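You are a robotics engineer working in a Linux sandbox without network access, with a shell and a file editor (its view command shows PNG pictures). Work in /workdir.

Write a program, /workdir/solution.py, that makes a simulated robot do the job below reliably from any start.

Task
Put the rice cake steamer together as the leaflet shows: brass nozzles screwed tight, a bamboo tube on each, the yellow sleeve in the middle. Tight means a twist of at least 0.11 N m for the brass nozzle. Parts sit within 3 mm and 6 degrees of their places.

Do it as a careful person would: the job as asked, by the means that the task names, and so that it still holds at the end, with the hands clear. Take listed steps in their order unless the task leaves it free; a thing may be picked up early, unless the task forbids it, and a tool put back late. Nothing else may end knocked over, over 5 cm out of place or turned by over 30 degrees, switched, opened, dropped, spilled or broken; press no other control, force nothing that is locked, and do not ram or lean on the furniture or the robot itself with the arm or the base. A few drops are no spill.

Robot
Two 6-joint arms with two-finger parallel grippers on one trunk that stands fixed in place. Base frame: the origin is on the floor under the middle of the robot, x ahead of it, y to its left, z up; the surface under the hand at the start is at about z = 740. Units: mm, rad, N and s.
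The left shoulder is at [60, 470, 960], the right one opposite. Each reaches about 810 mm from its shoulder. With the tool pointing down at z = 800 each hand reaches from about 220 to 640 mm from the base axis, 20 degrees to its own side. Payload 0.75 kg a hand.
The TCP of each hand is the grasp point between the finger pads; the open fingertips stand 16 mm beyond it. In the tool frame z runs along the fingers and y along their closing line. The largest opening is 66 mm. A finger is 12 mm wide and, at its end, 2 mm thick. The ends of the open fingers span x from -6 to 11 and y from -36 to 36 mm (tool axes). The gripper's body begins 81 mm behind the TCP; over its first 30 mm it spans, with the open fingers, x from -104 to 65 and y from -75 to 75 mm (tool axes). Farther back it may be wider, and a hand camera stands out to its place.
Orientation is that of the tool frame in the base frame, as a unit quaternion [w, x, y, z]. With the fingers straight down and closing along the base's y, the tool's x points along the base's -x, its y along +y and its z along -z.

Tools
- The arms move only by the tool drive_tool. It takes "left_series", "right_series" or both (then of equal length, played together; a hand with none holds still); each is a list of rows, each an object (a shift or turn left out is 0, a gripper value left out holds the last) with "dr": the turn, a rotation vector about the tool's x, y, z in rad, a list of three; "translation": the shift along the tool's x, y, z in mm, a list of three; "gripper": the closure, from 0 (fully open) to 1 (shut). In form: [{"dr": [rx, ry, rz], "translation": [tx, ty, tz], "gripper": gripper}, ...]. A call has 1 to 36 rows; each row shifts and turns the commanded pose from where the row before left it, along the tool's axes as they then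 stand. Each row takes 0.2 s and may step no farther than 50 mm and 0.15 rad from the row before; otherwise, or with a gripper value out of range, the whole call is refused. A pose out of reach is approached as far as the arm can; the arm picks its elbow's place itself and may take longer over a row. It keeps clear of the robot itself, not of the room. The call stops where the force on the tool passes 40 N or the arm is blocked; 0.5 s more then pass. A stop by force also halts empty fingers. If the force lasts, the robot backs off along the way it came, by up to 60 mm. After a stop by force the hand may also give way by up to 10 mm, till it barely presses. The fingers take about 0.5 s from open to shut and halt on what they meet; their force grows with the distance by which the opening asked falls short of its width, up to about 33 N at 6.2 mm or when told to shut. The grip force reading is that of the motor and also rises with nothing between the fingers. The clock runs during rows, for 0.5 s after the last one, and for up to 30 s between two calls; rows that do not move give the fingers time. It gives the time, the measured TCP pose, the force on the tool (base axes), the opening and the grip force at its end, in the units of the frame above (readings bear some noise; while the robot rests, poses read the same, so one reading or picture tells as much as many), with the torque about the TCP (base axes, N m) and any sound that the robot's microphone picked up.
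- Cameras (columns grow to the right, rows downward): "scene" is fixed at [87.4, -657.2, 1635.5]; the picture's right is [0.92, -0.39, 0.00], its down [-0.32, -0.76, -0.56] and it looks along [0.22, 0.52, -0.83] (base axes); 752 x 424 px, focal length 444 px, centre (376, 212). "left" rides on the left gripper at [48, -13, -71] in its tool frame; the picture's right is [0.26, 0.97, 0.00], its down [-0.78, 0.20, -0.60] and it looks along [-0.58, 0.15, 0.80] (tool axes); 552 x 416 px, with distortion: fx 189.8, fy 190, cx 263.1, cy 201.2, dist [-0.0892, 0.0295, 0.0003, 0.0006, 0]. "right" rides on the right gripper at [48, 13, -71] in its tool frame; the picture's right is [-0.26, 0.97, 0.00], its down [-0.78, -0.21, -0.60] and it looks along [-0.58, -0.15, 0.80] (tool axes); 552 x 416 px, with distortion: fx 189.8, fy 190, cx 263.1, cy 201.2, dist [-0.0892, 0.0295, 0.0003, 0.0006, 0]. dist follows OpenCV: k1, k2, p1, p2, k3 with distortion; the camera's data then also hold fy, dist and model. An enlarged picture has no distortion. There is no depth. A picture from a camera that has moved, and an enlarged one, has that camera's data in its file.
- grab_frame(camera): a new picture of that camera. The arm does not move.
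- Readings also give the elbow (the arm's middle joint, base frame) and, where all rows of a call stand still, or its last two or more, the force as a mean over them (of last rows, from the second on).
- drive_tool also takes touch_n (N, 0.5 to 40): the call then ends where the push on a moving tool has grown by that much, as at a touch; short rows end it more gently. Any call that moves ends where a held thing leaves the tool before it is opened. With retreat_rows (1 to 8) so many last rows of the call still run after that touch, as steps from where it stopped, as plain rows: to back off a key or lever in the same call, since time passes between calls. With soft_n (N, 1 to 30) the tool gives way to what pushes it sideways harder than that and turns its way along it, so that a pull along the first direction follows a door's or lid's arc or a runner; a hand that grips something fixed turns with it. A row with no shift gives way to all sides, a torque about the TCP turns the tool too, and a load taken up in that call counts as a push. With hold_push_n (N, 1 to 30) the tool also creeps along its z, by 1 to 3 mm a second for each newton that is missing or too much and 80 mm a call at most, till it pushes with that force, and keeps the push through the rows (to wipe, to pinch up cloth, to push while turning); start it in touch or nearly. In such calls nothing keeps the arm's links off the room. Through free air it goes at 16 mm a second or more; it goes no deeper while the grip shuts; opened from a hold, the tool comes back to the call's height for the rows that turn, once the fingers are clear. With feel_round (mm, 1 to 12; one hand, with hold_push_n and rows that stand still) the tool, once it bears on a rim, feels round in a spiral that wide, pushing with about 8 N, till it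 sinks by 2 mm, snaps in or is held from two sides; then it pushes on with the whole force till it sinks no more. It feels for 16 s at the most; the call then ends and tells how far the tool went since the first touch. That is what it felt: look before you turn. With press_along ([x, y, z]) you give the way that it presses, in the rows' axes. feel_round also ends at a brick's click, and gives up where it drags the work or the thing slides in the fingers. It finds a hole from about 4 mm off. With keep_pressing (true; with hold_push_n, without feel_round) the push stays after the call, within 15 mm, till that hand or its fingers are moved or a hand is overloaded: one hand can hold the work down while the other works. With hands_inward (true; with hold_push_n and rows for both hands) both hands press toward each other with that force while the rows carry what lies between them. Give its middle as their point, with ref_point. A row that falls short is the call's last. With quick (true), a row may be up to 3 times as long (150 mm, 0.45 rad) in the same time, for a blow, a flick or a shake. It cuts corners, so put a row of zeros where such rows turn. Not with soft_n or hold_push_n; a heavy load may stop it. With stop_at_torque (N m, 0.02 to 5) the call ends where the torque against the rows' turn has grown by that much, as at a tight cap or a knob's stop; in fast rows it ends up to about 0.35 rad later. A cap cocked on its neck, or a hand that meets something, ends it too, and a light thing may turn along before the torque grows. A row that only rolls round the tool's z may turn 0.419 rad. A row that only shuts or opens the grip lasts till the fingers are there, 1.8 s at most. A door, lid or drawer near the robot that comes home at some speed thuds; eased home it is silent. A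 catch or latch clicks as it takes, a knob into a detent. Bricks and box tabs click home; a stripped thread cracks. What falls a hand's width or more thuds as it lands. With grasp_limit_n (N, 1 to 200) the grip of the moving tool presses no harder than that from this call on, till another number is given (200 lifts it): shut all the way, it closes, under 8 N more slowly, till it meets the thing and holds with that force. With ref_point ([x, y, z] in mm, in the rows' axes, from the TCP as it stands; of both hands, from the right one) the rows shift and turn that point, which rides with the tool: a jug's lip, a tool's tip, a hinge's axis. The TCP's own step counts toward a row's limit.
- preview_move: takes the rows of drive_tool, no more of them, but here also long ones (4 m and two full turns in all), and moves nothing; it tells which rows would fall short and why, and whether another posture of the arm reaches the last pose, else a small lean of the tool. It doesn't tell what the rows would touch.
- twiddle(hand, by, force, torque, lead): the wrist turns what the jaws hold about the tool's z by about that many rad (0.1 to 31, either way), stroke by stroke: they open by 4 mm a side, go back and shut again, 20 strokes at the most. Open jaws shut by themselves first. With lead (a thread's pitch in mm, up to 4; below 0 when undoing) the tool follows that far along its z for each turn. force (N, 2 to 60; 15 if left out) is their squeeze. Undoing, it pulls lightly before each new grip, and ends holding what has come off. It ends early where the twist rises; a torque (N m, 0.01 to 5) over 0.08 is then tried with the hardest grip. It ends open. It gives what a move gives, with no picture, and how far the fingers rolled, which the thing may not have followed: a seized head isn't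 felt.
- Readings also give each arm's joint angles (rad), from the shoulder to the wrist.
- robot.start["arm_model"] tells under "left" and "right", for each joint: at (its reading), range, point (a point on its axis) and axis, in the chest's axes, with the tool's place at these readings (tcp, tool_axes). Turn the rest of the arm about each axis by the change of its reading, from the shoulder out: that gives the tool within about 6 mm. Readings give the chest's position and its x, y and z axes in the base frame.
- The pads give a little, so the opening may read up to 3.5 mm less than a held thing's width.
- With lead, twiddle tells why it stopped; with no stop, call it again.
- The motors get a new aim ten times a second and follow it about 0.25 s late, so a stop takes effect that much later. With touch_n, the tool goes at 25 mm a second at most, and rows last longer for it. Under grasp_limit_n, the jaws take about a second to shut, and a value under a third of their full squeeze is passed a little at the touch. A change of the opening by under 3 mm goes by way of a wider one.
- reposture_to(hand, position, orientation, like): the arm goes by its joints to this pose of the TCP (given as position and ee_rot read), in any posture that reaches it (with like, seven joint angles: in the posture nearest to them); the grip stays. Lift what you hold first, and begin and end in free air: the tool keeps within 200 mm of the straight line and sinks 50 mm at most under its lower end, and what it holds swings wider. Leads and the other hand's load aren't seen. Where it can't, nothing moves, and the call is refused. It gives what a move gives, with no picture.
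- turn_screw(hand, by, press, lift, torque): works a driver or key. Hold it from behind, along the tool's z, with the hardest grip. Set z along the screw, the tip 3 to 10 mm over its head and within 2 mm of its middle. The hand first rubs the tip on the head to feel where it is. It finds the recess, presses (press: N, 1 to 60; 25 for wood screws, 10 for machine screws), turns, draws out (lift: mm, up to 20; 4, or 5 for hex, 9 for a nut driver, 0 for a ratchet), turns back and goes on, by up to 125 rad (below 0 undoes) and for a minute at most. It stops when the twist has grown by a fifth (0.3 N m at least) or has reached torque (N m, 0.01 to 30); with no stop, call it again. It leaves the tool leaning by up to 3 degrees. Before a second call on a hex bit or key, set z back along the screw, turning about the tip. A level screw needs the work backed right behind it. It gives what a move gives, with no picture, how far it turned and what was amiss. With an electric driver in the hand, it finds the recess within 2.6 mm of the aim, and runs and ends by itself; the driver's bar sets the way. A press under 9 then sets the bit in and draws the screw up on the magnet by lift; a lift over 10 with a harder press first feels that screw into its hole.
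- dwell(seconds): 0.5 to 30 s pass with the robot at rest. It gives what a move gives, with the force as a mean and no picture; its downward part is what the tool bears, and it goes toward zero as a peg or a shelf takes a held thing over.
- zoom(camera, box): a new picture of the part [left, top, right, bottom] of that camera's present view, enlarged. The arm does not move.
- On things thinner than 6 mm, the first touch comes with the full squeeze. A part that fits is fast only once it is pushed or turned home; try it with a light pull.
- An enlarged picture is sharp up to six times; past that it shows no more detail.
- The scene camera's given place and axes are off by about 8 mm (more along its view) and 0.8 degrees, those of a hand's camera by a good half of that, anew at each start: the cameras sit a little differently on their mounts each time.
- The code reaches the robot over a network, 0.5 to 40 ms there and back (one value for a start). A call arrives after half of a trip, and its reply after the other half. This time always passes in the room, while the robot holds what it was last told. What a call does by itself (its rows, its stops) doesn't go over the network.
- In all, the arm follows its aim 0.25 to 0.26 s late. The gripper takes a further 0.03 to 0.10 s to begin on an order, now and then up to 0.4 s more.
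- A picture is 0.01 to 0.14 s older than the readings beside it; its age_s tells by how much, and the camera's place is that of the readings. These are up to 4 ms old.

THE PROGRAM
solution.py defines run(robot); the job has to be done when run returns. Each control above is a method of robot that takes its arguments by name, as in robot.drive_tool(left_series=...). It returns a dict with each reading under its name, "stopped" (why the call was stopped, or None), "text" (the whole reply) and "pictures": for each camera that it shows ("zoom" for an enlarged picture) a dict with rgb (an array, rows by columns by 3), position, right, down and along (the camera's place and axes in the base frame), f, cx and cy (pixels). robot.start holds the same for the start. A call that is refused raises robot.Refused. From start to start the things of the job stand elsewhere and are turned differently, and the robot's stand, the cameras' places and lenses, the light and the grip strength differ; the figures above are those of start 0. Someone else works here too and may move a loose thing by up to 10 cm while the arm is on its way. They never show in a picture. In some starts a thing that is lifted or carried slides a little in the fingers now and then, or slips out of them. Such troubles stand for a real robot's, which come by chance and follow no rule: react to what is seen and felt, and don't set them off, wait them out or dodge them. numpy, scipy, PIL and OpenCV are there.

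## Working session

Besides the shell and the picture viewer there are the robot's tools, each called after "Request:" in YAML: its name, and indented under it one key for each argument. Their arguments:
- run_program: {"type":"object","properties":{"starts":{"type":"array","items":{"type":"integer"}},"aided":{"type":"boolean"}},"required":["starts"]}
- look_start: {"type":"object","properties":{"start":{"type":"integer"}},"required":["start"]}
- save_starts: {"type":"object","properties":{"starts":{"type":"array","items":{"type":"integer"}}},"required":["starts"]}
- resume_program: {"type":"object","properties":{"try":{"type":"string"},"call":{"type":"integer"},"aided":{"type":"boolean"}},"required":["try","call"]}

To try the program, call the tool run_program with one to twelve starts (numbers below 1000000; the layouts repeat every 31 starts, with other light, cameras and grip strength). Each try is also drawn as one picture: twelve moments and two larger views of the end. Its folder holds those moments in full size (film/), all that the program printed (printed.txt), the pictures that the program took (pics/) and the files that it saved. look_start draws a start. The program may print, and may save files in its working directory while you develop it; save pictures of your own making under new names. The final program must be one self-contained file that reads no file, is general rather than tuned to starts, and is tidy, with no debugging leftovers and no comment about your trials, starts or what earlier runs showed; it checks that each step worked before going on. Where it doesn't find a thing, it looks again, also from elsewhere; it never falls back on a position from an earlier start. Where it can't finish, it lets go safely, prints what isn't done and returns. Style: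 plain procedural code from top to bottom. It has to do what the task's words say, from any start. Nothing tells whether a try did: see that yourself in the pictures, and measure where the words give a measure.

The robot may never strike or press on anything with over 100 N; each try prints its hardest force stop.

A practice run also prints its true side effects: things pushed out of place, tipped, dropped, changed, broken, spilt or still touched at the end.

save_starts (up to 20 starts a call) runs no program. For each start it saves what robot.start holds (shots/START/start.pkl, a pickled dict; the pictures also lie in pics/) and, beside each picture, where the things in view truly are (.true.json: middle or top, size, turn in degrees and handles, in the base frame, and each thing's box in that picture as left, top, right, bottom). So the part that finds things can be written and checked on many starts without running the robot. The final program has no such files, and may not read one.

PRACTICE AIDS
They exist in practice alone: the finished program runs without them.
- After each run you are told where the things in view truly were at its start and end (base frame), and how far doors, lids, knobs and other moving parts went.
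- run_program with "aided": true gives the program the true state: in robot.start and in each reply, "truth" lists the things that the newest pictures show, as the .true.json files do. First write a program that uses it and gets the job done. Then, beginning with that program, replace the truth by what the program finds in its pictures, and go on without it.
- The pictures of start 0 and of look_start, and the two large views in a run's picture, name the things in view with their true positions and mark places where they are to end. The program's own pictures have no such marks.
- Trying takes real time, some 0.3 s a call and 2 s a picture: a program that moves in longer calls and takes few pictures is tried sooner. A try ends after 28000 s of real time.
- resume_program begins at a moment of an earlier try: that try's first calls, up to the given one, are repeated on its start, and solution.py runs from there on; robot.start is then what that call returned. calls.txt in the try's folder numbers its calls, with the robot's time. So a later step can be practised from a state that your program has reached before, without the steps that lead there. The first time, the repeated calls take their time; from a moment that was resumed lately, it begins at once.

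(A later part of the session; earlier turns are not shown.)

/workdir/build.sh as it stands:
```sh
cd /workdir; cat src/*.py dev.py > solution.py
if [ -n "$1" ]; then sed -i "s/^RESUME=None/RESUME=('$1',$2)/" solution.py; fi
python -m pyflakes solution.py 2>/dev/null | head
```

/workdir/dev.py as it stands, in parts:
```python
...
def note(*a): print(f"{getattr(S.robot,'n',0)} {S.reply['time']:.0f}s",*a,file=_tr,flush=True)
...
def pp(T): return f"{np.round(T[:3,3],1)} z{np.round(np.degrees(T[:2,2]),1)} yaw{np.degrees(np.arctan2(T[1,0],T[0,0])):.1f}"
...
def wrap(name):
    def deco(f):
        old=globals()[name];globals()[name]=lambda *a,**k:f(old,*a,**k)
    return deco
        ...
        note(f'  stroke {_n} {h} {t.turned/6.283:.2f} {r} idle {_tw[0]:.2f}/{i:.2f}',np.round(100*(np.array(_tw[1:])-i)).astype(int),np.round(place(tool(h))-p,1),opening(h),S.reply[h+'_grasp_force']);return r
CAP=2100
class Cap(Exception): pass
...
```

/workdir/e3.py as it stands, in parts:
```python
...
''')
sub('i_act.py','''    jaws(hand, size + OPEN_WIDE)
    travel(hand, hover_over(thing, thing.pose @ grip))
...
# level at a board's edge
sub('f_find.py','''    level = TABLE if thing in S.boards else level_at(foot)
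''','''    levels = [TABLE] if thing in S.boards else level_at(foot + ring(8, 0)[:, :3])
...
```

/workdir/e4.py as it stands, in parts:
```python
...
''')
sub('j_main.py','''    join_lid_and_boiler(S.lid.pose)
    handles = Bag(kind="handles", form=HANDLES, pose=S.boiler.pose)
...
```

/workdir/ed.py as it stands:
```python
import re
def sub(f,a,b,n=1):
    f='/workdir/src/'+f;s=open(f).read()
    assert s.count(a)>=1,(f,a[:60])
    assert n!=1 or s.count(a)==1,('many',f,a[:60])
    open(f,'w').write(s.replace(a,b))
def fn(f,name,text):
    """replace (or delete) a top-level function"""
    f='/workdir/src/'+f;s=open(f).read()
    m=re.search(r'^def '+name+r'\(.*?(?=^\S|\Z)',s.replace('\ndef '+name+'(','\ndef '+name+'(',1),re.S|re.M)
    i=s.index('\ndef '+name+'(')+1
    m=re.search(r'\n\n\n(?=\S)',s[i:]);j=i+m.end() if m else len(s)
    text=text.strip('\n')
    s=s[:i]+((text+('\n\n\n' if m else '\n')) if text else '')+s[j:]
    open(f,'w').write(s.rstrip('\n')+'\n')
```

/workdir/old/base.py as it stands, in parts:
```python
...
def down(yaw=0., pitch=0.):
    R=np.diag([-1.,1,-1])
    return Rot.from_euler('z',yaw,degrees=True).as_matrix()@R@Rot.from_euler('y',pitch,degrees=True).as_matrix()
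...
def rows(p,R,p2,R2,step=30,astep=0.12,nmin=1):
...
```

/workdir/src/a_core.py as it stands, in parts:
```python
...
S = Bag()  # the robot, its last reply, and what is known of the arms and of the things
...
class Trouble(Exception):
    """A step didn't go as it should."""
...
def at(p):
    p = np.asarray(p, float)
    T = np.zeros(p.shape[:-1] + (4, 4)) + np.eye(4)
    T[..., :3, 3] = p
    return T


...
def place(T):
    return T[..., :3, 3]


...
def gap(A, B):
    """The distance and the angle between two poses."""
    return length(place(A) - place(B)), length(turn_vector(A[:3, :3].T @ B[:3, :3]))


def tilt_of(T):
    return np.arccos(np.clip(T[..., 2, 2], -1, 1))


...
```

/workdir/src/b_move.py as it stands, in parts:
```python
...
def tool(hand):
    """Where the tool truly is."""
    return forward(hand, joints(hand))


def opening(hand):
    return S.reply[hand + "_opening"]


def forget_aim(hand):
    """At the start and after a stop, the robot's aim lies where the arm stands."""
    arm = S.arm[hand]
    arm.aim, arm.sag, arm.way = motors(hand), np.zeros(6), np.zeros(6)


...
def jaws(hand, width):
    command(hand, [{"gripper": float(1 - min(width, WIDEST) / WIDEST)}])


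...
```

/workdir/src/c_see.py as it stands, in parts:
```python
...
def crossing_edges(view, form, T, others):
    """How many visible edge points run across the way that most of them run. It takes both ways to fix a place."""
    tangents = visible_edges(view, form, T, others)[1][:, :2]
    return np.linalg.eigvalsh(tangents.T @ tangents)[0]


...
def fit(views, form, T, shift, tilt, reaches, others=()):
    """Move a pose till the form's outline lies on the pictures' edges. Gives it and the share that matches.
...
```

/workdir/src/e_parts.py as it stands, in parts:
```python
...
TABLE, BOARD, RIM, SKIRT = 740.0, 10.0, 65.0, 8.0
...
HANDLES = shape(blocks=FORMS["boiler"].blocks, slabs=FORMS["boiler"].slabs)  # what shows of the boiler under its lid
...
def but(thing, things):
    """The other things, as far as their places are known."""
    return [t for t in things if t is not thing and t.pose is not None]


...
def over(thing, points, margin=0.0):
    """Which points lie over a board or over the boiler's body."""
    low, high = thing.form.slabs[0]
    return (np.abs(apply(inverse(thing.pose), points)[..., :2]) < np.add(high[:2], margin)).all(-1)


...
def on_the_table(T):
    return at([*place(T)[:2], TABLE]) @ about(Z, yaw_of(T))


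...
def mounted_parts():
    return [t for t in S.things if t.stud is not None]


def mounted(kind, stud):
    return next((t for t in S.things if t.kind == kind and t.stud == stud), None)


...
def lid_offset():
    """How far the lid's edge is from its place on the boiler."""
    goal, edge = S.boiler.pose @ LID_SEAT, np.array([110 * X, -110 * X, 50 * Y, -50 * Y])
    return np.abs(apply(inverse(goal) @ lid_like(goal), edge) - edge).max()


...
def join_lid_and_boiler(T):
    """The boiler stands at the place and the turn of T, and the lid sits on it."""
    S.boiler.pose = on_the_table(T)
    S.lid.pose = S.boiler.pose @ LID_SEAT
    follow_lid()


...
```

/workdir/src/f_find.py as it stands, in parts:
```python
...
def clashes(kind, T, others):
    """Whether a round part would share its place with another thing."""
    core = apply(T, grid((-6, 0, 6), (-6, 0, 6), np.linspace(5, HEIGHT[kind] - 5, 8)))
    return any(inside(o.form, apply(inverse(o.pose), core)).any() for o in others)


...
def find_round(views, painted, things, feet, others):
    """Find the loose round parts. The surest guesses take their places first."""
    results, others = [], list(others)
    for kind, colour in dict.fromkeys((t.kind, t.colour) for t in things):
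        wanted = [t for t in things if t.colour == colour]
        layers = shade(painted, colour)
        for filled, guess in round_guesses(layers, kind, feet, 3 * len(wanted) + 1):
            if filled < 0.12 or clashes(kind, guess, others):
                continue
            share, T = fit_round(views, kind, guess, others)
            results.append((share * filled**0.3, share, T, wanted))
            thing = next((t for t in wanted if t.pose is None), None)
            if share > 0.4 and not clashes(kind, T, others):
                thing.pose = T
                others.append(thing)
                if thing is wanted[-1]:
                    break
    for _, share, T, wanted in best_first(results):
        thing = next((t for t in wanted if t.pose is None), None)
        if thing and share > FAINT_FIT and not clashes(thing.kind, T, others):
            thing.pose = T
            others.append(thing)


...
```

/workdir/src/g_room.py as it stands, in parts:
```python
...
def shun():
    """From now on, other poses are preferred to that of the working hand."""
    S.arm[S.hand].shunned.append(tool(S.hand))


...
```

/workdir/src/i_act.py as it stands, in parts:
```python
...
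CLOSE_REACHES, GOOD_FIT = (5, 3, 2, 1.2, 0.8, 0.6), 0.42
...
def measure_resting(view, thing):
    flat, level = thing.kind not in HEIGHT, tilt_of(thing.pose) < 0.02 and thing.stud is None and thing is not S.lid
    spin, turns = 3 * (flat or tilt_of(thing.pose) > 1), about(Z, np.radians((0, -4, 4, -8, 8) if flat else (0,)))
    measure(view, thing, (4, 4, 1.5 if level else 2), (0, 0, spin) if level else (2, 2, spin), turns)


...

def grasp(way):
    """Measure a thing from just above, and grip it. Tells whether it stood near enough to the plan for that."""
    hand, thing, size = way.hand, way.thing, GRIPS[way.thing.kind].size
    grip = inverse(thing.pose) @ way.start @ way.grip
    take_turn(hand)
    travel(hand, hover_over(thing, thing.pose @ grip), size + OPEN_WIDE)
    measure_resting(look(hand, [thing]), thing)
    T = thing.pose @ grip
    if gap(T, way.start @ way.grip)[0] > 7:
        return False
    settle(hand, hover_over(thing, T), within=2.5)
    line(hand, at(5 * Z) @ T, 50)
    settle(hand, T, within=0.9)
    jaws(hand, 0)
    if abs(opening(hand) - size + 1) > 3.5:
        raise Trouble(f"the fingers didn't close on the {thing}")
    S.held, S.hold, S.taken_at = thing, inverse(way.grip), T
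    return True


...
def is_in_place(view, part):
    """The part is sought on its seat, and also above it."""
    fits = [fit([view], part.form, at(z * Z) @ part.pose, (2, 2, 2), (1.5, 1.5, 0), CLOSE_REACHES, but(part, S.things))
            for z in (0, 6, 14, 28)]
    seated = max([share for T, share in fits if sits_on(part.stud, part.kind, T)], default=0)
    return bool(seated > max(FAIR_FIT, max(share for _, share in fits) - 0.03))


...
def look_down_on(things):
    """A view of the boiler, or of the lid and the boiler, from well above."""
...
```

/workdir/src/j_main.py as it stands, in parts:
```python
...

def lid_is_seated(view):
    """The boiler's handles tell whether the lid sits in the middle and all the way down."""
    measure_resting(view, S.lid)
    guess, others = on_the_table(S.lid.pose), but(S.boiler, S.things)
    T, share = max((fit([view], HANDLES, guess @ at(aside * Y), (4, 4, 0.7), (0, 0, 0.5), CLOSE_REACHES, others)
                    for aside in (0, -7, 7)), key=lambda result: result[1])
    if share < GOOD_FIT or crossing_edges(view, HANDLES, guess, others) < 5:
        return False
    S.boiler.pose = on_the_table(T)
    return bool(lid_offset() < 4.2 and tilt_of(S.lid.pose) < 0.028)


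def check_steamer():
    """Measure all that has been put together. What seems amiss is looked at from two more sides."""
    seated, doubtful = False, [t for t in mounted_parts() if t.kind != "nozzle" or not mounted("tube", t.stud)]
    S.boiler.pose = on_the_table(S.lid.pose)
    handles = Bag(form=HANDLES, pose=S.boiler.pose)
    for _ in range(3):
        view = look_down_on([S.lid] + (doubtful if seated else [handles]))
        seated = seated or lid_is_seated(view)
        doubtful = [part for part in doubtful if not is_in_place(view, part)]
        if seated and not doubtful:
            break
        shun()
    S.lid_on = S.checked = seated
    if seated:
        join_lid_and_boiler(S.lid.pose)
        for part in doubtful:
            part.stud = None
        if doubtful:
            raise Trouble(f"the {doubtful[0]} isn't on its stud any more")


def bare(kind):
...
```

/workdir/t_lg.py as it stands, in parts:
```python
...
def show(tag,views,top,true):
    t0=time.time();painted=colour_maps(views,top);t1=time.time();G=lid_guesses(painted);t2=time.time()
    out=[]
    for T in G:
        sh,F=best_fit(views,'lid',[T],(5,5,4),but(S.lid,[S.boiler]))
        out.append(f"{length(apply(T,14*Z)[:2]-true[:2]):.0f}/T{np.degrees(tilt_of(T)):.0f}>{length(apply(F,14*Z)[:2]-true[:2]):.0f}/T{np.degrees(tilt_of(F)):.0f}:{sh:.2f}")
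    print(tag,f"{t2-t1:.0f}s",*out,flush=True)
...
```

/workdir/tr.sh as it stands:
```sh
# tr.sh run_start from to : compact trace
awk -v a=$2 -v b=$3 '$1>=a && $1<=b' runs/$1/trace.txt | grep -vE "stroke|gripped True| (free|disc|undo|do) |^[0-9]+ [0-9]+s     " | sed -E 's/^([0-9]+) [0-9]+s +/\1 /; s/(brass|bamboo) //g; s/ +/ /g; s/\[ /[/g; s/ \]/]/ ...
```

```bash
cd /workdir && grep -h "seated" runs/027_start*/trace.txt | cut -c1-120; grep -h "lowered" runs/027_start*/trace.txt | awk '{print $4,$6,$9,$11}' | sort -n | tail -25 | paste - - - - -; grep -h "in place" runs/027_start*/trace.txt | grep -v "True 0.[6-9]" | cut -c1-100
```

```text
194 332s   seated True 1.5 0.2 [414.  -91.2 740. ] z[0. 0.] yaw89.6 TRUE [413, -92, 772] -90 T0
810 1094s   seated True 2.0 0.2 [416.3 -86.5 740. ] z[0. 0.] yaw88.7 TRUE [415, -87, 772] -91 T0
118 200s   seated True 1.5 0.4 [385.3  18.3 740. ] z[0. 0.] yaw90.9 TRUE [383, 19, 772] -90 T0
189 310s   seated True 1.3 0.5 [385.1  18.4 740. ] z[0. 0.] yaw90.9 TRUE [383, 19, 772] -90 T0
808 1088s   seated True 2.3 0.4 [383.8  17.8 740. ] z[0. 0.] yaw89.5 TRUE [383, 19, 772] -90 T0
184 286s   seated True 1.5 0.4 [422.  -27.7 740. ] z[0. 0.] yaw99.8 TRUE [422, -26, 772] 100 T0
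787 1052s   seated True 1.9 0.4 [419.4 -26.9 740. ] z[0. 0.] yaw99.6 TRUE [420, -25, 772] 100 T0
167 268s   seated True 1.6 0.7 [399.1  28.2 740. ] z[0. 0.] yaw101.0 TRUE [399, 29, 772] -79 T0
240 385s   seated True 1.5 0.3 [399.3  29.6 740. ] z[0. 0.] yaw100.8 TRUE [399, 29, 772] -79 T0
864 1156s   seated True 1.4 0.6 [396.1  32.6 740. ] z[0. 0.] yaw99.7 TRUE [397, 31, 772] -80 T0
124 193s   seated False 7.4 3.9 [383.7  33.1 740. ] z[0. 0.] yaw88.5 TRUE [385, 35, 772] -91 T0
128 204s   seated False 7.9 4.3 [383.1  35.8 740. ] z[0. 0.] yaw88.8 TRUE [385, 35, 772] -91 T0
132 214s   seated False 7.3 4.4 [383.1  35.8 740. ] z[0. 0.] yaw88.8 TRUE [385, 35, 772] -91 T0
166 262s   seated True 2.5 1.2 [386.8  30.  740. ] z[0. 0.] yaw88.8 TRUE [385, 34, 772] -91 T0
379 575s   seated False 2.6 1.4 [385.6  33.  740. ] z[0. 0.] yaw87.9 TRUE [385, 34, 772] -91 T0
382 583s   seated True 1.2 0.3 [384.4  30.6 740. ] z[0. 0.] yaw88.2 TRUE [385, 34, 772] -91 T0
453 691s   seated False 1.7 0.1 [385.8  31.7 740. ] z[0. 0.] yaw88.0 TRUE [385, 34, 772] -91 T0
457 701s   seated True 2.5 0.2 [385.1  33.9 740. ] z[0. 0.] yaw88.3 TRUE [385, 34, 772] -91 T0
483 738s   seated True 1.8 0.6 [418.5  37.9 740. ] z[0. 0.] yaw79.4 TRUE [418, 39, 772] -101 T0
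948 1332s   seated True 2.3 0.1 [415.4  40.9 740. ] z[0. 0.] yaw79.9 TRUE [414, 41, 772] -100 T0
1119 1574s   seated True 2.1 0.5 [414.9  41.1 740. ] z[0. 0.] yaw80.0 TRUE [414, 41, 772] -100 T0
123 193s   seated True 2.0 0.1 [447.3 159.7 740. ] z[0. 0.] yaw91.0 TRUE [446, 158, 772] -89 T0
713 910s   seated False 4.0 0.1 [437.7 159.5 740. ] z[0. 0.] yaw90.5 TRUE [440, 159, 772] -88 T0
718 921s   seated True 2.2 0.3 [441.7 159.5 740. ] z[0. 0.] yaw91.2 TRUE [440, 159, 772] -88 T0
136 231s   seated True 3.4 0.7 [381.  -17.6 740. ] z[0. 0.] yaw119.4 TRUE [383, -19, 772] -61 T0
765 1050s   seated True 1.7 0.4 [381.4 -15.4 740. ] z[0. 0.] yaw118.2 TRUE [384, -17, 772] -61 T0
184 287s   seated True 2.1 0.5 [406.4  18.3 740. ] z[0. 0.] yaw109.7 TRUE [406, 18, 772] -70 T0
565 778s   seated True 2.8 0.7 [408.1  20.9 740. ] z[0. 0.] yaw109.2 TRUE [406, 20, 772] -70 T0
920 1222s   seated True 1.9 0.1 [407.9  22.4 740. ] z[0. 0.] yaw109.3 TRUE [406, 20, 772] -70 T0
0.3 8 1.3 0.7	0.3 9 1.5 0.9	0.4 11 1.8 0.4	0.4 15 0.6 0.4	0.4 5 1.2 1.2
0.4 7 1.3 0.7	0.4 8 2.3 0.9	0.5 10 1.0 0.4	0.5 13 0.6 1.7	0.5 6 1.3 1.3
0.5 7 1.5 0.3	0.6 15 1.3 1.2	0.6 16 0.7 1.8	0.6 5 1.0 1.0	0.6 7 0.2 0.2
0.6 7 1.3 0.7	0.6 9 0.6 0.4	0.8 18 0.4 1.4	0.9 14 1.4 2.5	1.1 14 0.8 0.5
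1.3 6 2.2 2.2	1.9 16 0.9 0.8	1.9 18 0.4 1.3	2.2 10 0.3 0.6	3.2 9 1.1 1.0
810 1094s   in place red sleeve True 0.56 TRUE [415, -18, 848] -120 T0
810 1094s   in place bamboo tube True 0.58 TRUE [416, -18, 875] 133 T0
810 1094s   in place bamboo tube True 0.55 TRUE [414, -88, 875] -116 T0
808 1088s   in place green sleeve True 0.51 TRUE [381, -52, 848] 32 T0
808 1088s   in place yellow sleeve True 0.54 TRUE [381, 18, 848] -107 T0
808 1088s   in place bamboo tube True 0.47 TRUE [382, 19, 875] 4 T0
808 1088s   in place bamboo tube True 0.49 TRUE [381, -51, 875] -55 T0
787 1052s   in place bamboo tube True 0.57 TRUE [431, -94, 875] -87 T0
787 1052s   in place bamboo tube True 0.55 TRUE [419, -24, 875] 64 T0
453 691s   in place brass nozzle True 0.59 TRUE [383, -37, 826] 34 T0
713 910s   in place green sleeve True 0.51 TRUE [442, 89, 848] -5 T0
713 910s   in place yellow sleeve True 0.56 TRUE [439, 160, 848] 59 T0
713 910s   in place bamboo tube True 0.47 TRUE [439, 160, 875] 39 T0
713 910s   in place bamboo tube True 0.54 TRUE [437, 229, 875] -105 T0
765 1050s   in place red sleeve True 0.43 TRUE [350, 46, 848] -179 T0
765 1050s   in place bamboo tube True 0.53 TRUE [350, 45, 875] 45 T0
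765 1050s   in place bamboo tube True 0.56 TRUE [416, -78, 875] -16 T0
765 1050s   in place bamboo tube True 0.41 TRUE [382, -17, 875] 43 T0
565 778s   in place brass nozzle True 0.57 TRUE [406, 20, 826] -41 T0
920 1222s   in place red sleeve True 0.55 TRUE [384, 88, 848] -34 T0
920 1222s   in place bamboo tube True 0.55 TRUE [384, 87, 875] -89 T0
920 1222s   in place bamboo tube True 0.55 TRUE [406, 20, 875] -14 T0
```

```bash
cd /workdir && cat > e5.py <<'EOF'
from ed import *
sub('i_act.py','''    if gap(T, way.start @ way.grip)[0] > 7:
        return False
''','''    if gap(T, way.start @ way.grip)[0] > 7:
        if thing is S.boiler:  # from so near, any two long edges may pass for its walls
            raise Trouble("the boiler isn't where it was")
        return False
''')
sub('i_act.py','''    jaws(hand, 0)
    if abs(opening(hand) - size + 1) > 3.5:
        raise Trouble(f"the fingers didn't close on the {thing}")
    S.held''','''    close_on(hand, thing, size)
    S.held''')
sub('i_act.py','''        jaws(hand, 0)
        if abs(opening(hand) - grip.size + 1) > 3.5:
            raise Trouble("the fingers didn't close on the nozzle")
''','''        close_on(hand, nozzle, grip.size)
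''')
sub('i_act.py','def grasp(way):','''def close_on(hand, thing, size):
    jaws(hand, 0)
    if not max(1, size - 4.5) < opening(hand) < size + 2.5:
        raise Trouble(f"the fingers didn't close on the {thing}")


def grasp(way):''')
sub('f_find.py','''            if filled < 0.12 or clashes(kind, guess, others):
''','''            afloat = guess[2, 3] > TABLE + RIM - SKIRT and not over(S.boiler, place(guess), 20)
            if filled < 0.12 or afloat or clashes(kind, guess, others):
''')
fn('j_main.py','lid_is_seated','''
def lid_is_seated(view):
    """The boiler's handles tell whether the lid sits in the middle and all the way down. None if they don't show."""
    measure_resting(view, S.lid)
    guess, others = on_the_table(S.lid.pose), but(S.boiler, S.things)
    T, share = max((fit([view], HANDLES, guess @ at(aside * Y), (4, 4, 0.7), (0, 0, 0.5), CLOSE_REACHES, others)
                    for aside in (0, -7, 7)), key=lambda result: result[1])
    if share < GOOD_FIT or crossing_edges(view, HANDLES, guess, others) < 5:
        return None
    S.boiler.pose = on_the_table(T)
    return bool(lid_offset() < 4.2 and tilt_of(S.lid.pose) < 0.028)
''')
fn('j_main.py','check_steamer','''
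def check_steamer():
    """Measure all that has been put together. What seems amiss or doesn't show is looked at from other sides."""
    verdicts, doubtful = [], [t for t in mounted_parts() if t.kind != "nozzle" or not mounted("tube", t.stud)]
    S.boiler.pose = on_the_table(S.lid.pose)
    handles = Bag(form=HANDLES, pose=S.boiler.pose)
    for _ in range(5):
        view = look_down_on([S.lid] + (doubtful if any(verdicts) else [handles]))
        verdicts.append(any(verdicts) or lid_is_seated(view))
        doubtful = [part for part in doubtful if not is_in_place(view, part)]
        if (any(verdicts) and not doubtful) or verdicts.count(False) > 2:
            break
        shun()
    S.lid_on = S.checked = any(verdicts) or (False not in verdicts and bool(tilt_of(S.lid.pose) < 0.028))
    if S.lid_on:
        join_lid_and_boiler(S.lid.pose)
        for part in doubtful:
            part.stud = None
        if doubtful:
            raise Trouble(f"the {doubtful[0]} isn't on its stud any more")
''')
EOF
python e5.py
cat >> dev.py <<'EOF'
DROPS=0
_rng=[None];_dropped=[0]
@wrap('put')
def _(old,way):
    if _rng[0] is None: _rng[0]=np.random.default_rng(int(abs(S.robot.start['left_position'][0]*10))+SEED)
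    p={'lid':.3,'nozzle':.3,'tube':.4,'sleeve':.45}[way.thing.kind]
    _drop[0]=_rng[0].integers(2,26) if _dropped[0]<DROPS and _rng[0].random()<p else None
    try: return old(way)
    finally: _drop[0]=None
_drop=[None];SEED=0
@wrap('send')
def _(old,h,rows):
    if _drop[0] is not None and S.held:
        k=_drop[0]
        if k<len(rows):
            _drop[0]=None;_dropped[0]+=1;t=S.held
            old(h,rows[:k]+[{**rows[k],'gripper':float(max(0,1-(opening(h)+8)/66))}]+rows[k+1:k+3]);forget_aim(h)
            note('INDUCED',t,pp(tool(h)@S.hold));jaws(h,0)
            raise Trouble('induced drop')
        _drop[0]-=len(rows)
    old(h,rows)
EOF
sed -i 's/^DROPS=0/DROPS=4/; s/^CAP=2100/CAP=2800/' dev.py; sh build.sh; grep -h -B3 "held thing left" runs/02[4-7]_start*/trace.txt | grep -E "EVENT|grasp" | cut -c1-150
```

```text
577 738s EVENT stopped in row 2 (left hand): the held thing left the tool; the commanded pose is now the measured one None
276 388s EVENT stopped in row 2 (right hand): the held thing left the tool; the commanded pose is now the measured one None
644 845s EVENT stopped in row 2 (left hand): the held thing left the tool; the commanded pose is now the measured one None
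731 970s EVENT stopped in row 3 (left hand): the held thing left the tool; the commanded pose is now the measured one None
964 1292s EVENT stopped in row 3 (right hand): the held thing left the tool; the commanded pose is now the measured one None
1074 1444s EVENT stopped in row 3 (left hand): the held thing left the tool; the commanded pose is now the measured one None
1166 1578s EVENT stopped in row 3 (left hand): the held thing left the tool; the commanded pose is now the measured one None
176 282s EVENT stopped in row 1 (left hand): the held thing left the tool; the commanded pose is now the measured one None
91 145s  grasp right boiler lean 0 cost 0.5 [ 507.5 -107.1  740. ] z[0. 0.] yaw23.4 to 
94 149s EVENT stopped in row 1 (right hand): the held thing left the tool; the commanded pose is now the measured one None
114 180s  grasp left lid lean 0 cost 0.4 [451.2 266.6 750. ] z[0. 0.] yaw88.4 to [392.7 -21.9 796.8] z[-0.  0.] yaw90.0
126 198s EVENT stopped in row 1 (left hand): the held thing left the tool; the commanded pose is now the measured one None
292 388s  grasp left brass nozzle lean 0 cost 0.4 [357.1 354.3 750. ] z[0. 0.] yaw0.0 to [388.7  21.9 813.7] z[0. 0.] yaw-30.0
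306 411s EVENT stopped in row 10 (left hand): the held thing left the tool; the commanded pose is now the measured one None
297 423s  grasp left brass nozzle lean 0 cost 0.3 [301.6 284.8 750. ] z[0. 0.] yaw-170.0 to [383.8  32.3 813.5] z[0. 0.] yaw170.0
311 452s EVENT stopped in row 9 (left hand): the held thing left the tool; the commanded pose is now the measured one None
```

Request:
run_program:
  starts: [32,34,41,42,43,44,45,46]
  aided: true

```text
start 32: the program ran to its end; ended at 1666 s after 1198 calls; force stops 0; side effects: none; picture: runs/028_start32/film.png
truly, at the start (base frame, mm): steamer boiler middle [476.0, 26.0, 772.0], turned -8.0 degrees; steamer lid middle [504.0, 327.0, 764.0], turned -93.0 degrees; bamboo tube middle [591.0, -113.0, 795.0], turned -98.0 degrees; red rattan sleeve middle [439.0, -155.0, 777.0], turned -91.0 degrees; bamboo tube middle [388.0, -288.0, 805.0], turned 9.0 degrees; yellow rattan sleeve middle [527.0, -408.0, 767.0], turned 136.0 degrees; bamboo tube middle [501.0, -90.0, 754.0], turned -156.0 degrees; green rattan sleeve middle [329.0, -208.0, 767.0], turned 57.0 degrees; brass nozzle middle [309.0, 190.0, 757.0], turned -71.0 degrees; brass nozzle middle [331.0, 467.0, 763.0], turned -163.0 degrees; brass nozzle middle [313.0, 265.0, 757.0], turned -58.0 degrees; nozzle board middle [464.0, 329.0, 756.0], turned -93.0 degrees; tube board middle [460.0, -255.0, 756.0], turned -90.0 degrees
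truly, at the end (base frame, mm): steamer boiler middle [372.0, 22.0, 772.0], turned 79.0 degrees; steamer lid middle [372.0, 21.0, 811.0], turned -102.0 degrees; bamboo tube middle [386.0, 89.0, 875.0], turned -68.0 degrees; red rattan sleeve middle [386.0, 89.0, 848.0], turned -21.0 degrees; bamboo tube middle [372.0, 22.0, 875.0], turned 79.0 degrees; yellow rattan sleeve middle [371.0, 21.0, 848.0], turned -153.0 degrees; bamboo tube middle [357.0, -47.0, 875.0], turned -68.0 degrees; green rattan sleeve middle [357.0, -47.0, 848.0], turned 81.0 degrees; brass nozzle middle [358.0, -47.0, 826.0], turned -88.0 degrees; brass nozzle middle [386.0, 90.0, 826.0], turned 143.0 degrees; brass nozzle middle [372.0, 21.0, 826.0], turned -79.0 degrees; nozzle board middle [464.0, 330.0, 756.0], turned -94.0 degrees; tube board middle [460.0, -255.0, 756.0], turned -90.0 degrees
While putting the nozzles on: induced drop.
While putting the nozzles on: induced drop.
While making room round the boiler: induced drop.
While putting the nozzles on: induced drop.
While setting down the brass nozzle: the left arm was stopped.
While putting the tubes on: the right hand has no clear way.
The steamer is put together.
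time 1666 cpu 151 MB 276

start 34: the program ran to its end; ended at 2315 s after 1649 calls; force stops 0; side effects: none; picture: runs/028_start34/film.png
truly, at the start (base frame, mm): steamer boiler middle [439.0, 24.0, 772.0], turned -94.0 degrees; steamer lid middle [505.0, 319.0, 764.0], turned -91.0 degrees; bamboo tube middle [538.0, -207.0, 795.0], turned -56.0 degrees; red rattan sleeve middle [281.0, -303.0, 767.0], turned 20.0 degrees; bamboo tube middle [588.0, 50.0, 795.0], turned 98.0 degrees; yellow rattan sleeve middle [396.0, -335.0, 777.0], turned -116.0 degrees; bamboo tube middle [311.0, -167.0, 805.0], turned -64.0 degrees; green rattan sleeve middle [470.0, -411.0, 767.0], turned -134.0 degrees; brass nozzle middle [359.0, 354.0, 767.0], turned 6.0 degrees; brass nozzle middle [329.0, 24.0, 757.0], turned 56.0 degrees; brass nozzle middle [315.0, -97.0, 757.0], turned -10.0 degrees; tube board middle [410.0, -255.0, 756.0], turned -90.0 degrees; nozzle board middle [465.0, 320.0, 756.0], turned -91.0 degrees
truly, at the end (base frame, mm): steamer boiler middle [384.0, 22.0, 772.0], turned -79.0 degrees; steamer lid middle [384.0, 22.0, 811.0], turned -79.0 degrees; bamboo tube middle [370.0, 91.0, 875.0], turned 16.0 degrees; red rattan sleeve middle [281.0, -303.0, 767.0], turned 20.0 degrees; bamboo tube middle [456.0, 93.0, 754.0], turned -171.0 degrees; yellow rattan sleeve middle [396.0, -335.0, 777.0], turned -117.0 degrees; bamboo tube middle [384.0, 22.0, 875.0], turned -60.0 degrees; green rattan sleeve middle [470.0, -411.0, 767.0], turned -134.0 degrees; brass nozzle middle [384.0, 22.0, 826.0], turned -29.0 degrees; brass nozzle middle [396.0, -47.0, 826.0], turned 16.0 degrees; brass nozzle middle [371.0, 91.0,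 826.0], turned 40.0 degrees; nozzle board middle [465.0, 320.0, 756.0], turned -91.0 degrees; tube board middle [410.0, -255.0, 756.0], turned -90.0 degrees; red tea towel middle [452.0, -746.0, 762.0]
While putting the nozzles on: induced drop.
While putting the nozzles on: induced drop.
While putting the tubes on: induced drop.
While putting the tubes on: induced drop.
While putting the tubes on: no hand gets at the bamboo tube.
While putting the tubes on: no hand gets at the bamboo tube.
While putting the tubes on: no hand gets at the bamboo tube.
While putting the tubes on: no hand gets at the bamboo tube.
While putting the tubes on: no hand gets at the bamboo tube.
While putting the tubes on: no hand gets at the bamboo tube.
While putting the tubes on: no hand gets at the bamboo tube.
While putting the tubes on: no hand gets at the bamboo tube.
While putting the tubes on: no hand gets at the bamboo tube.
While putting the tubes on: no hand gets at the bamboo tube.
While putting the tubes on: no hand gets at the bamboo tube.
Not done: a red sleeve isn't on, a green sleeve isn't on, a yellow sleeve isn't on, a bamboo tube isn't on.
time 2315 cpu 192 MB 257

start 41: the program ran to its end; ended at 1873 s after 1325 calls; force stops 0; side effects: none; picture: runs/028_start41/film.png
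truly, at the start (base frame, mm): steamer boiler middle [441.0, -40.0, 772.0], turned -86.0 degrees; steamer lid middle [432.0, 296.0, 764.0], turned -100.0 degrees; bamboo tube middle [302.0, -432.0, 795.0], turned 177.0 degrees; red rattan sleeve middle [262.0, -241.0, 777.0], turned 122.0 degrees; bamboo tube middle [451.0, -442.0, 795.0], turned 84.0 degrees; yellow rattan sleeve middle [423.0, -353.0, 777.0], turned -47.0 degrees; bamboo tube middle [356.0, -232.0, 805.0], turned 163.0 degrees; green rattan sleeve middle [282.0, -122.0, 767.0], turned 134.0 degrees; brass nozzle middle [328.0, 20.0, 757.0], turned 53.0 degrees; brass nozzle middle [303.0, 99.0, 757.0], turned 41.0 degrees; brass nozzle middle [314.0, 330.0, 767.0], turned 132.0 degrees; tube board middle [360.0, -305.0, 756.0], turned -90.0 degrees; nozzle board middle [393.0, 303.0, 756.0], turned -100.0 degrees; steamer leaflet middle [689.0, 23.0, 873.0], turned -79.0 degrees
truly, at the end (base frame, mm): steamer boiler middle [441.0, -39.0, 772.0], turned -87.0 degrees; steamer lid middle [441.0, -39.0, 811.0], turned 93.0 degrees; bamboo tube middle [445.0, -109.0, 875.0], turned 166.0 degrees; red rattan sleeve middle [438.0, 30.0, 848.0], turned -38.0 degrees; bamboo tube middle [441.0, -40.0, 875.0], turned 94.0 degrees; yellow rattan sleeve middle [440.0, -41.0, 848.0], turned 69.0 degrees; bamboo tube middle [437.0, 30.0, 875.0], turned 124.0 degrees; green rattan sleeve middle [445.0, -110.0, 848.0], turned 74.0 degrees; brass nozzle middle [445.0, -109.0, 826.0], turned 32.0 degrees; brass nozzle middle [441.0, -39.0, 826.0], turned -50.0 degrees; brass nozzle middle [438.0, 31.0, 826.0], turned 116.0 degrees; tube board middle [360.0, -305.0, 756.0], turned -90.0 degrees; nozzle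 board middle [393.0, 303.0, 756.0], turned -100.0 degrees
While putting the lid on: induced drop.
While putting the nozzles on: induced drop.
While putting the nozzles on: the left arm was stopped.
While putting the tubes on: induced drop.
While putting the tubes on: induced drop.
While putting the tubes on: the brass nozzle isn't seen where it should be.
While putting the tubes on: the brass nozzle isn't seen where it should be.
The steamer is put together.
time 1873 cpu 146 MB 278

start 42: the program ran to its end; ended at 2347 s after 1659 calls; force stops 0; side effects: pb tube0 on the floor; picture: runs/028_start42/film.png
truly, at the start (base frame, mm): steamer boiler middle [506.0, -101.0, 772.0], turned 25.0 degrees; steamer lid middle [530.0, 192.0, 764.0], turned -104.0 degrees; bamboo tube middle [396.0, -311.0, 805.0], turned 55.0 degrees; red rattan sleeve middle [318.0, -354.0, 767.0], turned 143.0 degrees; bamboo tube middle [316.0, -185.0, 795.0], turned 53.0 degrees; yellow rattan sleeve middle [588.0, -345.0, 767.0], turned -167.0 degrees; bamboo tube middle [398.0, -261.0, 805.0], turned -6.0 degrees; green rattan sleeve middle [427.0, -373.0, 777.0], turned -78.0 degrees; brass nozzle middle [452.0, 366.0, 763.0], turned 14.0 degrees; brass nozzle middle [415.0, 267.0, 767.0], turned -99.0 degrees; brass nozzle middle [358.0, 149.0, 767.0], turned -90.0 degrees; tube board middle [455.0, -346.0, 756.0], turned -91.0 degrees; nozzle board middle [491.0, 202.0, 756.0], turned -104.0 degrees
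truly, at the end (base frame, mm): steamer boiler middle [372.0, -46.0, 772.0], turned 80.0 degrees; steamer lid middle [372.0, -47.0, 811.0], turned -100.0 degrees; bamboo tube middle [402.0, -168.0, 14.0], turned 161.0 degrees; red rattan sleeve middle [318.0, -354.0, 767.0], turned 143.0 degrees; bamboo tube middle [384.0, 22.0, 875.0], turned 94.0 degrees; yellow rattan sleeve middle [584.0, -225.0, 767.0], turned -156.0 degrees; bamboo tube middle [371.0, -48.0, 875.0], turned -126.0 degrees; green rattan sleeve middle [406.0, -420.0, 777.0], turned -78.0 degrees; brass nozzle middle [384.0, 22.0, 826.0], turned -45.0 degrees; brass nozzle middle [372.0, -47.0, 826.0], turned -131.0 degrees; brass nozzle middle [360.0, -116.0, 826.0], turned -158.0 degrees; tube board middle [455.0, -346.0, 756.0], turned -91.0 degrees
While putting the nozzles on: induced drop.
While putting the tubes on: induced drop.
While putting the tubes on: induced drop.
While putting the tubes on: induced drop.
While setting down the bamboo tube: the right arm was stopped.
While looking over the table: the bamboo tube isn't found.
While looking over the table: the bamboo tube isn't found.
While looking over the table: the bamboo tube isn't found.
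While looking over the table: the bamboo tube isn't found.
While looking over the table: the bamboo tube isn't found.
While putting the tubes on: the bamboo tube isn't seen where it should be.
While putting the tubes on: no hand gets at the bamboo tube.
While putting the tubes on: no hand gets at the bamboo tube.
While looking over the table: the bamboo tube isn't found.
While looking over the table: the bamboo tube isn't found.
While looking over the table: the bamboo tube isn't found.
Not done: a red sleeve isn't on, a green sleeve isn't on, a yellow sleeve isn't on, a bamboo tube isn't on.
time 2347 cpu 222 MB 277

start 43: the program ran to its end; ended at 1668 s after 1171 calls; force stops 0; side effects: none; picture: runs/028_start43/film.png
truly, at the start (base frame, mm): steamer boiler middle [499.0, -30.0, 772.0], turned -93.0 degrees; steamer lid middle [459.0, 266.0, 764.0], turned -91.0 degrees; bamboo tube middle [309.0, 37.0, 795.0], turned -150.0 degrees; red rattan sleeve middle [437.0, -447.0, 767.0], turned -27.0 degrees; bamboo tube middle [296.0, -139.0, 795.0], turned -79.0 degrees; yellow rattan sleeve middle [469.0, -263.0, 777.0], turned 3.0 degrees; bamboo tube middle [556.0, -295.0, 795.0], turned -68.0 degrees; green rattan sleeve middle [286.0, -438.0, 767.0], turned -161.0 degrees; brass nozzle middle [270.0, 409.0, 757.0], turned 25.0 degrees; brass nozzle middle [362.0, 435.0, 757.0], turned 176.0 degrees; brass nozzle middle [362.0, -97.0, 757.0], turned 144.0 degrees; tube board middle [410.0, -305.0, 756.0], turned -90.0 degrees; nozzle board middle [419.0, 267.0, 756.0], turned -91.0 degrees
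truly, at the end (base frame, mm): steamer boiler middle [360.0, -62.0, 772.0], turned -53.0 degrees; steamer lid middle [361.0, -62.0, 811.0], turned -54.0 degrees; bamboo tube middle [402.0, -118.0, 875.0], turned -60.0 degrees; red rattan sleeve middle [319.0, -7.0, 848.0], turned 63.0 degrees; bamboo tube middle [361.0, -62.0, 875.0], turned -79.0 degrees; yellow rattan sleeve middle [361.0, -62.0, 848.0], turned 25.0 degrees; bamboo tube middle [320.0, -6.0, 875.0], turned 62.0 degrees; green rattan sleeve middle [403.0, -119.0, 848.0], turned 9.0 degrees; brass nozzle middle [319.0, -6.0, 826.0], turned -33.0 degrees; brass nozzle middle [361.0, -62.0, 826.0], turned 112.0 degrees; brass nozzle middle [402.0, -118.0, 826.0], turned 176.0 degrees; tube board middle [410.0, -305.0, 756.0], turned -90.0 degrees; nozzle board middle [419.0, 267.0, 756.0], turned -91.0 degrees
While making room round the boiler: induced drop.
While putting the nozzles on: induced drop.
While making room round the boiler: induced drop.
While putting the tubes on: induced drop.
The steamer is put together.
time 1668 cpu 155 MB 265

start 44: the program ran to its end; ended at 1665 s after 1196 calls; force stops 0; side effects: none; picture: runs/028_start44/film.png
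truly, at the start (base frame, mm): steamer boiler middle [513.0, -132.0, 772.0], turned -11.0 degrees; steamer lid middle [536.0, 211.0, 764.0], turned -101.0 degrees; bamboo tube middle [332.0, -100.0, 795.0], turned -26.0 degrees; red rattan sleeve middle [586.0, -362.0, 767.0], turned -153.0 degrees; bamboo tube middle [449.0, -273.0, 805.0], turned -54.0 degrees; yellow rattan sleeve middle [353.0, -431.0, 777.0], turned -165.0 degrees; bamboo tube middle [589.0, -294.0, 795.0], turned -83.0 degrees; green rattan sleeve middle [532.0, -453.0, 777.0], turned -142.0 degrees; brass nozzle middle [392.0, 257.0, 767.0], turned 27.0 degrees; brass nozzle middle [415.0, 6.0, 757.0], turned -45.0 degrees; brass nozzle middle [326.0, 125.0, 757.0], turned 34.0 degrees; tube board middle [456.0, -354.0, 756.0], turned -89.0 degrees; nozzle board middle [497.0, 219.0, 756.0], turned -101.0 degrees
truly, at the end (base frame, mm): steamer boiler middle [381.0, -42.0, 772.0], turned 71.0 degrees; steamer lid middle [381.0, -42.0, 811.0], turned -109.0 degrees; bamboo tube middle [357.0, -108.0, 875.0], turned -74.0 degrees; red rattan sleeve middle [403.0, 23.0, 848.0], turned -103.0 degrees; bamboo tube middle [380.0, -42.0, 875.0], turned -62.0 degrees; yellow rattan sleeve middle [379.0, -43.0, 848.0], turned 76.0 degrees; bamboo tube middle [403.0, 23.0, 875.0], turned -49.0 degrees; green rattan sleeve middle [357.0, -108.0, 848.0], turned -92.0 degrees; brass nozzle middle [381.0, -42.0, 826.0], turned -1.0 degrees; brass nozzle middle [404.0, 24.0, 826.0], turned 6.0 degrees; brass nozzle middle [357.0, -108.0, 826.0], turned -16.0 degrees; tube board middle [454.0, -354.0, 756.0], turned -89.0 degrees
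While making room round the boiler: induced drop.
While putting the nozzles on: the brass nozzle isn't seen where it should be.
While putting the nozzles on: induced drop.
While putting the tubes on: induced drop.
While putting the sleeves on: induced drop.
The steamer is put together.
time 1665 cpu 136 MB 263

start 45: the program ran to its end; ended at 1818 s after 1282 calls; force stops 0; side effects: none; picture: runs/028_start45/film.png
truly, at the start (base frame, mm): steamer boiler middle [540.0, 125.0, 772.0], turned -90.0 degrees; steamer lid middle [532.0, 459.0, 764.0], turned -88.0 degrees; bamboo tube middle [353.0, -292.0, 795.0], turned 55.0 degrees; red rattan sleeve middle [313.0, -59.0, 767.0], turned 116.0 degrees; bamboo tube middle [631.0, 102.0, 795.0], turned 156.0 degrees; yellow rattan sleeve middle [501.0, -325.0, 767.0], turned -74.0 degrees; bamboo tube middle [356.0, -138.0, 805.0], turned 23.0 degrees; green rattan sleeve middle [502.0, -89.0, 777.0], turned 48.0 degrees; brass nozzle middle [391.0, 223.0, 757.0], turned 5.0 degrees; brass nozzle middle [322.0, 562.0, 757.0], turned 2.0 degrees; brass nozzle middle [442.0, 114.0, 757.0], turned -125.0 degrees; tube board middle [455.0, -159.0, 756.0], turned -87.0 degrees; nozzle board middle [492.0, 457.0, 756.0], turned -88.0 degrees
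truly, at the end (base frame, mm): steamer boiler middle [394.0, 90.0, 772.0], turned 179.0 degrees; steamer lid middle [394.0, 90.0, 811.0], turned 178.0 degrees; bamboo tube middle [393.0, 90.0, 875.0], turned -2.0 degrees; red rattan sleeve middle [323.0, 92.0, 848.0], turned 156.0 degrees; bamboo tube middle [464.0, 88.0, 875.0], turned 81.0 degrees; yellow rattan sleeve middle [394.0, 88.0, 848.0], turned -75.0 degrees; bamboo tube middle [323.0, 92.0, 875.0], turned 84.0 degrees; green rattan sleeve middle [465.0, 88.0, 848.0], turned 39.0 degrees; brass nozzle middle [324.0, 92.0, 826.0], turned -15.0 degrees; brass nozzle middle [394.0, 90.0, 826.0], turned -67.0 degrees; brass nozzle middle [463.0, 88.0, 826.0], turned 143.0 degrees; nozzle board middle [492.0, 457.0, 756.0], turned -88.0 degrees; red tea towel middle [502.0, -646.0, 762.0]
While making room round the boiler: induced drop.
While putting the nozzles on: the brass nozzle isn't seen where it should be.
While putting the nozzles on: induced drop.
While putting the nozzles on: induced drop.
While drawing the boiler within reach: no hand gets at the brass nozzle.
While putting the tubes on: induced drop.
The steamer is put together.
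time 1818 cpu 296 MB 258

start 46: the program ran to its end; ended at 1538 s after 1116 calls; force stops 0; side effects: none; picture: runs/028_start46/film.png
truly, at the start (base frame, mm): steamer boiler middle [505.0, -13.0, 772.0], turned -4.0 degrees; steamer lid middle [517.0, 223.0, 764.0], turned -105.0 degrees; bamboo tube middle [620.0, -245.0, 795.0], turned -153.0 degrees; red rattan sleeve middle [352.0, -436.0, 777.0], turned 102.0 degrees; bamboo tube middle [533.0, -421.0, 805.0], turned 75.0 degrees; yellow rattan sleeve middle [595.0, -397.0, 767.0], turned 57.0 degrees; bamboo tube middle [447.0, -345.0, 805.0], turned -125.0 degrees; green rattan sleeve middle [392.0, -204.0, 767.0], turned 176.0 degrees; brass nozzle middle [396.0, 339.0, 767.0], turned 165.0 degrees; brass nozzle middle [325.0, 227.0, 762.0], turned -83.0 degrees; brass nozzle middle [412.0, -123.0, 757.0], turned -151.0 degrees; tube board middle [460.0, -355.0, 756.0], turned -90.0 degrees; nozzle board middle [478.0, 233.0, 756.0], turned -105.0 degrees; steamer leaflet middle [780.0, -95.0, 873.0], turned -95.0 degrees
truly, at the end (base frame, mm): steamer boiler middle [367.0, -23.0, 772.0], turned -88.0 degrees; steamer lid middle [367.0, -23.0, 811.0], turned -88.0 degrees; bamboo tube middle [363.0, 47.0, 875.0], turned -112.0 degrees; red rattan sleeve middle [363.0, 48.0, 848.0], turned -15.0 degrees; bamboo tube middle [367.0, -23.0, 875.0], turned 104.0 degrees; yellow rattan sleeve middle [368.0, -23.0, 848.0], turned 138.0 degrees; bamboo tube middle [370.0, -92.0, 875.0], turned 19.0 degrees; green rattan sleeve middle [369.0, -92.0, 848.0], turned 176.0 degrees; brass nozzle middle [365.0, 47.0, 826.0], turned 140.0 degrees; brass nozzle middle [367.0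, -23.0, 826.0], turned 15.0 degrees; brass nozzle middle [369.0, -92.0, 826.0], turned -136.0 degrees; tube board middle [460.0, -355.0, 756.0], turned -90.0 degrees
While putting the nozzles on: induced drop.
While putting the nozzles on: induced drop.
While putting the nozzles on: induced drop.
While putting the tubes on: induced drop.
The steamer is put together.
time 1538 cpu 129 MB 257
```

```bash
cd /workdir; grep -n -E "INDUCED|PRINT|EVENT" runs/028_start42/trace.txt | head -16 | cut -c1-170; sh tr.sh 028_start42 880 1060 | head -40
```

```text
80:448 606s INDUCED brass nozzle [392.3  25.4 851.3] z[-0.3  0.2] yaw21.6
81:449 607s PRINT While putting the nozzles on: induced drop.
132:692 920s INDUCED bamboo tube [ 396.1 -261.6  813.1] z[0.2 0.3] yaw-60.5
133:693 921s PRINT While putting the tubes on: induced drop.
157:772 1042s INDUCED bamboo tube [375.6 -54.8 889.6] z[-0.8  0.8] yaw120.0
158:773 1042s PRINT While putting the tubes on: induced drop.
184:857 1169s INDUCED bamboo tube [372.4 -46.7 851.3] z[0.2 0.4] yaw9.8
185:858 1170s PRINT While putting the tubes on: induced drop.
186:860 1171s EVENT stopped in row 7 (right hand): the held thing left the tool; the commanded pose is now the measured one None
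187:860 1173s PRINT While setting down the bamboo tube: the right arm was stopped.
201:926 1263s PRINT While looking over the table: the bamboo tube isn't found.
215:991 1353s PRINT While looking over the table: the bamboo tube isn't found.
229:1052 1452s PRINT While looking over the table: the bamboo tube isn't found.
243:1113 1538s PRINT While looking over the table: the bamboo tube isn't found.
257:1172 1624s PRINT While looking over the table: the bamboo tube isn't found.
290:1281 1816s PRINT While putting the tubes on: the bamboo tube isn't seen where it should be.
926 SURVEY 4 [[-0.6,-0.1,-0.1,1.8,-2.0,-1.6],[0.6,0.2,-0.0,-1.9,1.1,-4.5]]
926 PRINT While looking over the table: the tube isn't found.
927 STEP looking over the table lid 2.1
991 SURVEY 5 [[-0.6,-0.1,-0.1,1.8,-2.0,-1.6],[0.6,0.2,-0.0,-1.9,1.1,-4.5]]
991 PRINT While looking over the table: the tube isn't found.
992 STEP looking over the table lid 1.3
1052 SURVEY 6 [[-0.6,-0.1,-0.1,1.8,-2.0,-1.6],[0.6,0.2,-0.0,-1.9,1.1,-4.5]]
1052 PRINT While looking over the table: the tube isn't found.
1053 STEP looking over the table lid 0.9
```

```bash
cd /workdir && for s in 32 41 45; do echo == $s; grep -B4 -A1 -E "PRINT.*(was stopped|no clear way|isn't seen|no hand)" runs/028_start$s/trace.txt | sed -E 's/^([0-9]+) [0-9]+s +/\1 /; s/(brass|bamboo) //g; s/ +/ /g; s/\[ /[/g; s/ \]/]/g; s/z\[-?0\. -?0\.\] //g' | cut -c1-160; done
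```

```text
== 32
636 meas lid [370.3 19. 796.8] z[0.2 0.1] yaw78.5 d [-0.1 -0.4 -0.2] 0.61 TRUE [371, 20, 811] -101 T0
639 INDUCED nozzle [382.5 88.3 824.2] z[-0.1 -0.1] yaw-80.7
640 PRINT While putting the nozzles on: induced drop.
642 EVENT stopped in row 2 (left hand): the held thing left the tool; the commanded pose is now the measured one None
642 PRINT While setting down the nozzle: the left arm was stopped.
645 STEP looking over the table cpu 106 lid 0.9
--
931 STEP putting the tubes on cpu 131 lid 0.0
931 grasp right tube lean 65 cost 4.0 [479.7 -39. 756.] z[23.3 -52.3] yaw114.0 to [358. -46. 821.] yaw-20.0
937 meas tube [523.8 -141.2 753.6] z[-22.9 52.5] yaw-71.3 d [-0.5 -1.7 -0.5] 0.79 TRUE [501, -90, 754] -156 T90
941 gripped True 27.6 31.0
941 PRINT While putting the tubes on: the right hand has no clear way.
951 lowered 0.2 in 7 at entry 1.1 end 0.3 [-8.3, -3.8, 5.1]
== 41
528 grasp left nozzle lean 0 cost 0.9 [399.4 224.2 750.] yaw170.0 to [438.8 30.4 813.5] yaw160.0
534 meas nozzle [397.7 223.8 750.1] yaw-0.0 d [-1.7 -0.4 0.1] 0.88 TRUE [399, 225, 767] 128 T0
539 gripped True 16.8 33.2
541 EVENT stopped in row 2 (left hand): the held thing left the tool; the commanded pose is now the measured one None
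541 PRINT While putting the nozzles on: the left arm was stopped.
544 STEP looking over the table cpu 69 lid 0.0
--
961 grasp right tube lean 90 cost 4.2 [519.3 -410.9 754.1] z[56.5 9.4] yaw9.4 to [446. -108.5 821.] yaw110.0
966 meas tube [519.6 -410.3 755.] z[56.5 9.2] yaw7.6 d [0.3 0.6 0.9] 0.81 TRUE [573, -401, 754] -81 T90
969 gripped True 27.8 33.3
974 meas nozzle [446. -108.5 809.] yaw-87.0 d [0. 0. 0.] 0.00 TRUE [445, -109, 826] 32 T0
974 PRINT While putting the tubes on: the nozzle isn't seen where it should be.
984 lowered 0.4 in 7 at entry 3.8 end 1.7 [0.7, 1.5, 9.6]
--
1051 grasp right tube lean 90 cost 4.3 [519.3 -408.5 754.1] z[56.6 9.1] yaw9.1 to [444.3 -108.9 821.] yaw-10.0
1058 meas tube [519.7 -408.3 754.8] z[56.6 9.2] yaw9.5 d [0.4 0.2 0.7] 0.80 TRUE [572, -399, 754] -81 T90
1067 gripped True 27.2 32.8
1072 meas nozzle [444.3 -108.9 809.] yaw-87.0 d [0. 0. 0.] 0.00 TRUE [445, -109, 826] 32 T0
1072 PRINT While putting the tubes on: the nozzle isn't seen where it should be.
1080 lowered -0.4 in 5 at entry 13.1 end 2.0 [-10.7, -1.1, 1.4]
== 45
511 meas nozzle [396.2 89. 807.3] yaw-1.5 d [0.2 0.4 -0.1] 0.89 TRUE [397, 88, 826] -67 T0
511 STEP putting the nozzles on cpu 224 lid 0.0
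511 grasp left nozzle lean 90 cost 9.3 [463.5 197.4 763.1] z[17.9 46.8] yaw-110.9 to [467.5 246.7 752.8] z[-12.1 -33.1] yaw-110.0
517 meas nozzle [463.5 197.4 763.1] z[17.9 46.8] yaw-108.0 d [0. 0. 0.] 0.26 TRUE [461, 216, 754] -35 T118
517 PRINT While putting the nozzles on: the nozzle isn't seen where it should be.
520 STEP looking over the table cpu 226 lid 0.0
--
751 seated True 2.8 0.3 [398.2 85.1 740.] yaw-1.4 TRUE [397, 88, 772] 179 T0
751 in place nozzle True 0.72 TRUE [327, 90, 826] -15 T0
751 in place nozzle True 0.65 TRUE [397, 88, 826] -67 T0
751 STEP drawing the boiler within reach cpu 261 lid 0.0
751 PRINT While drawing the boiler within reach: no hand gets at the nozzle.
753 STEP looking over the table cpu 261 lid 0.0
```

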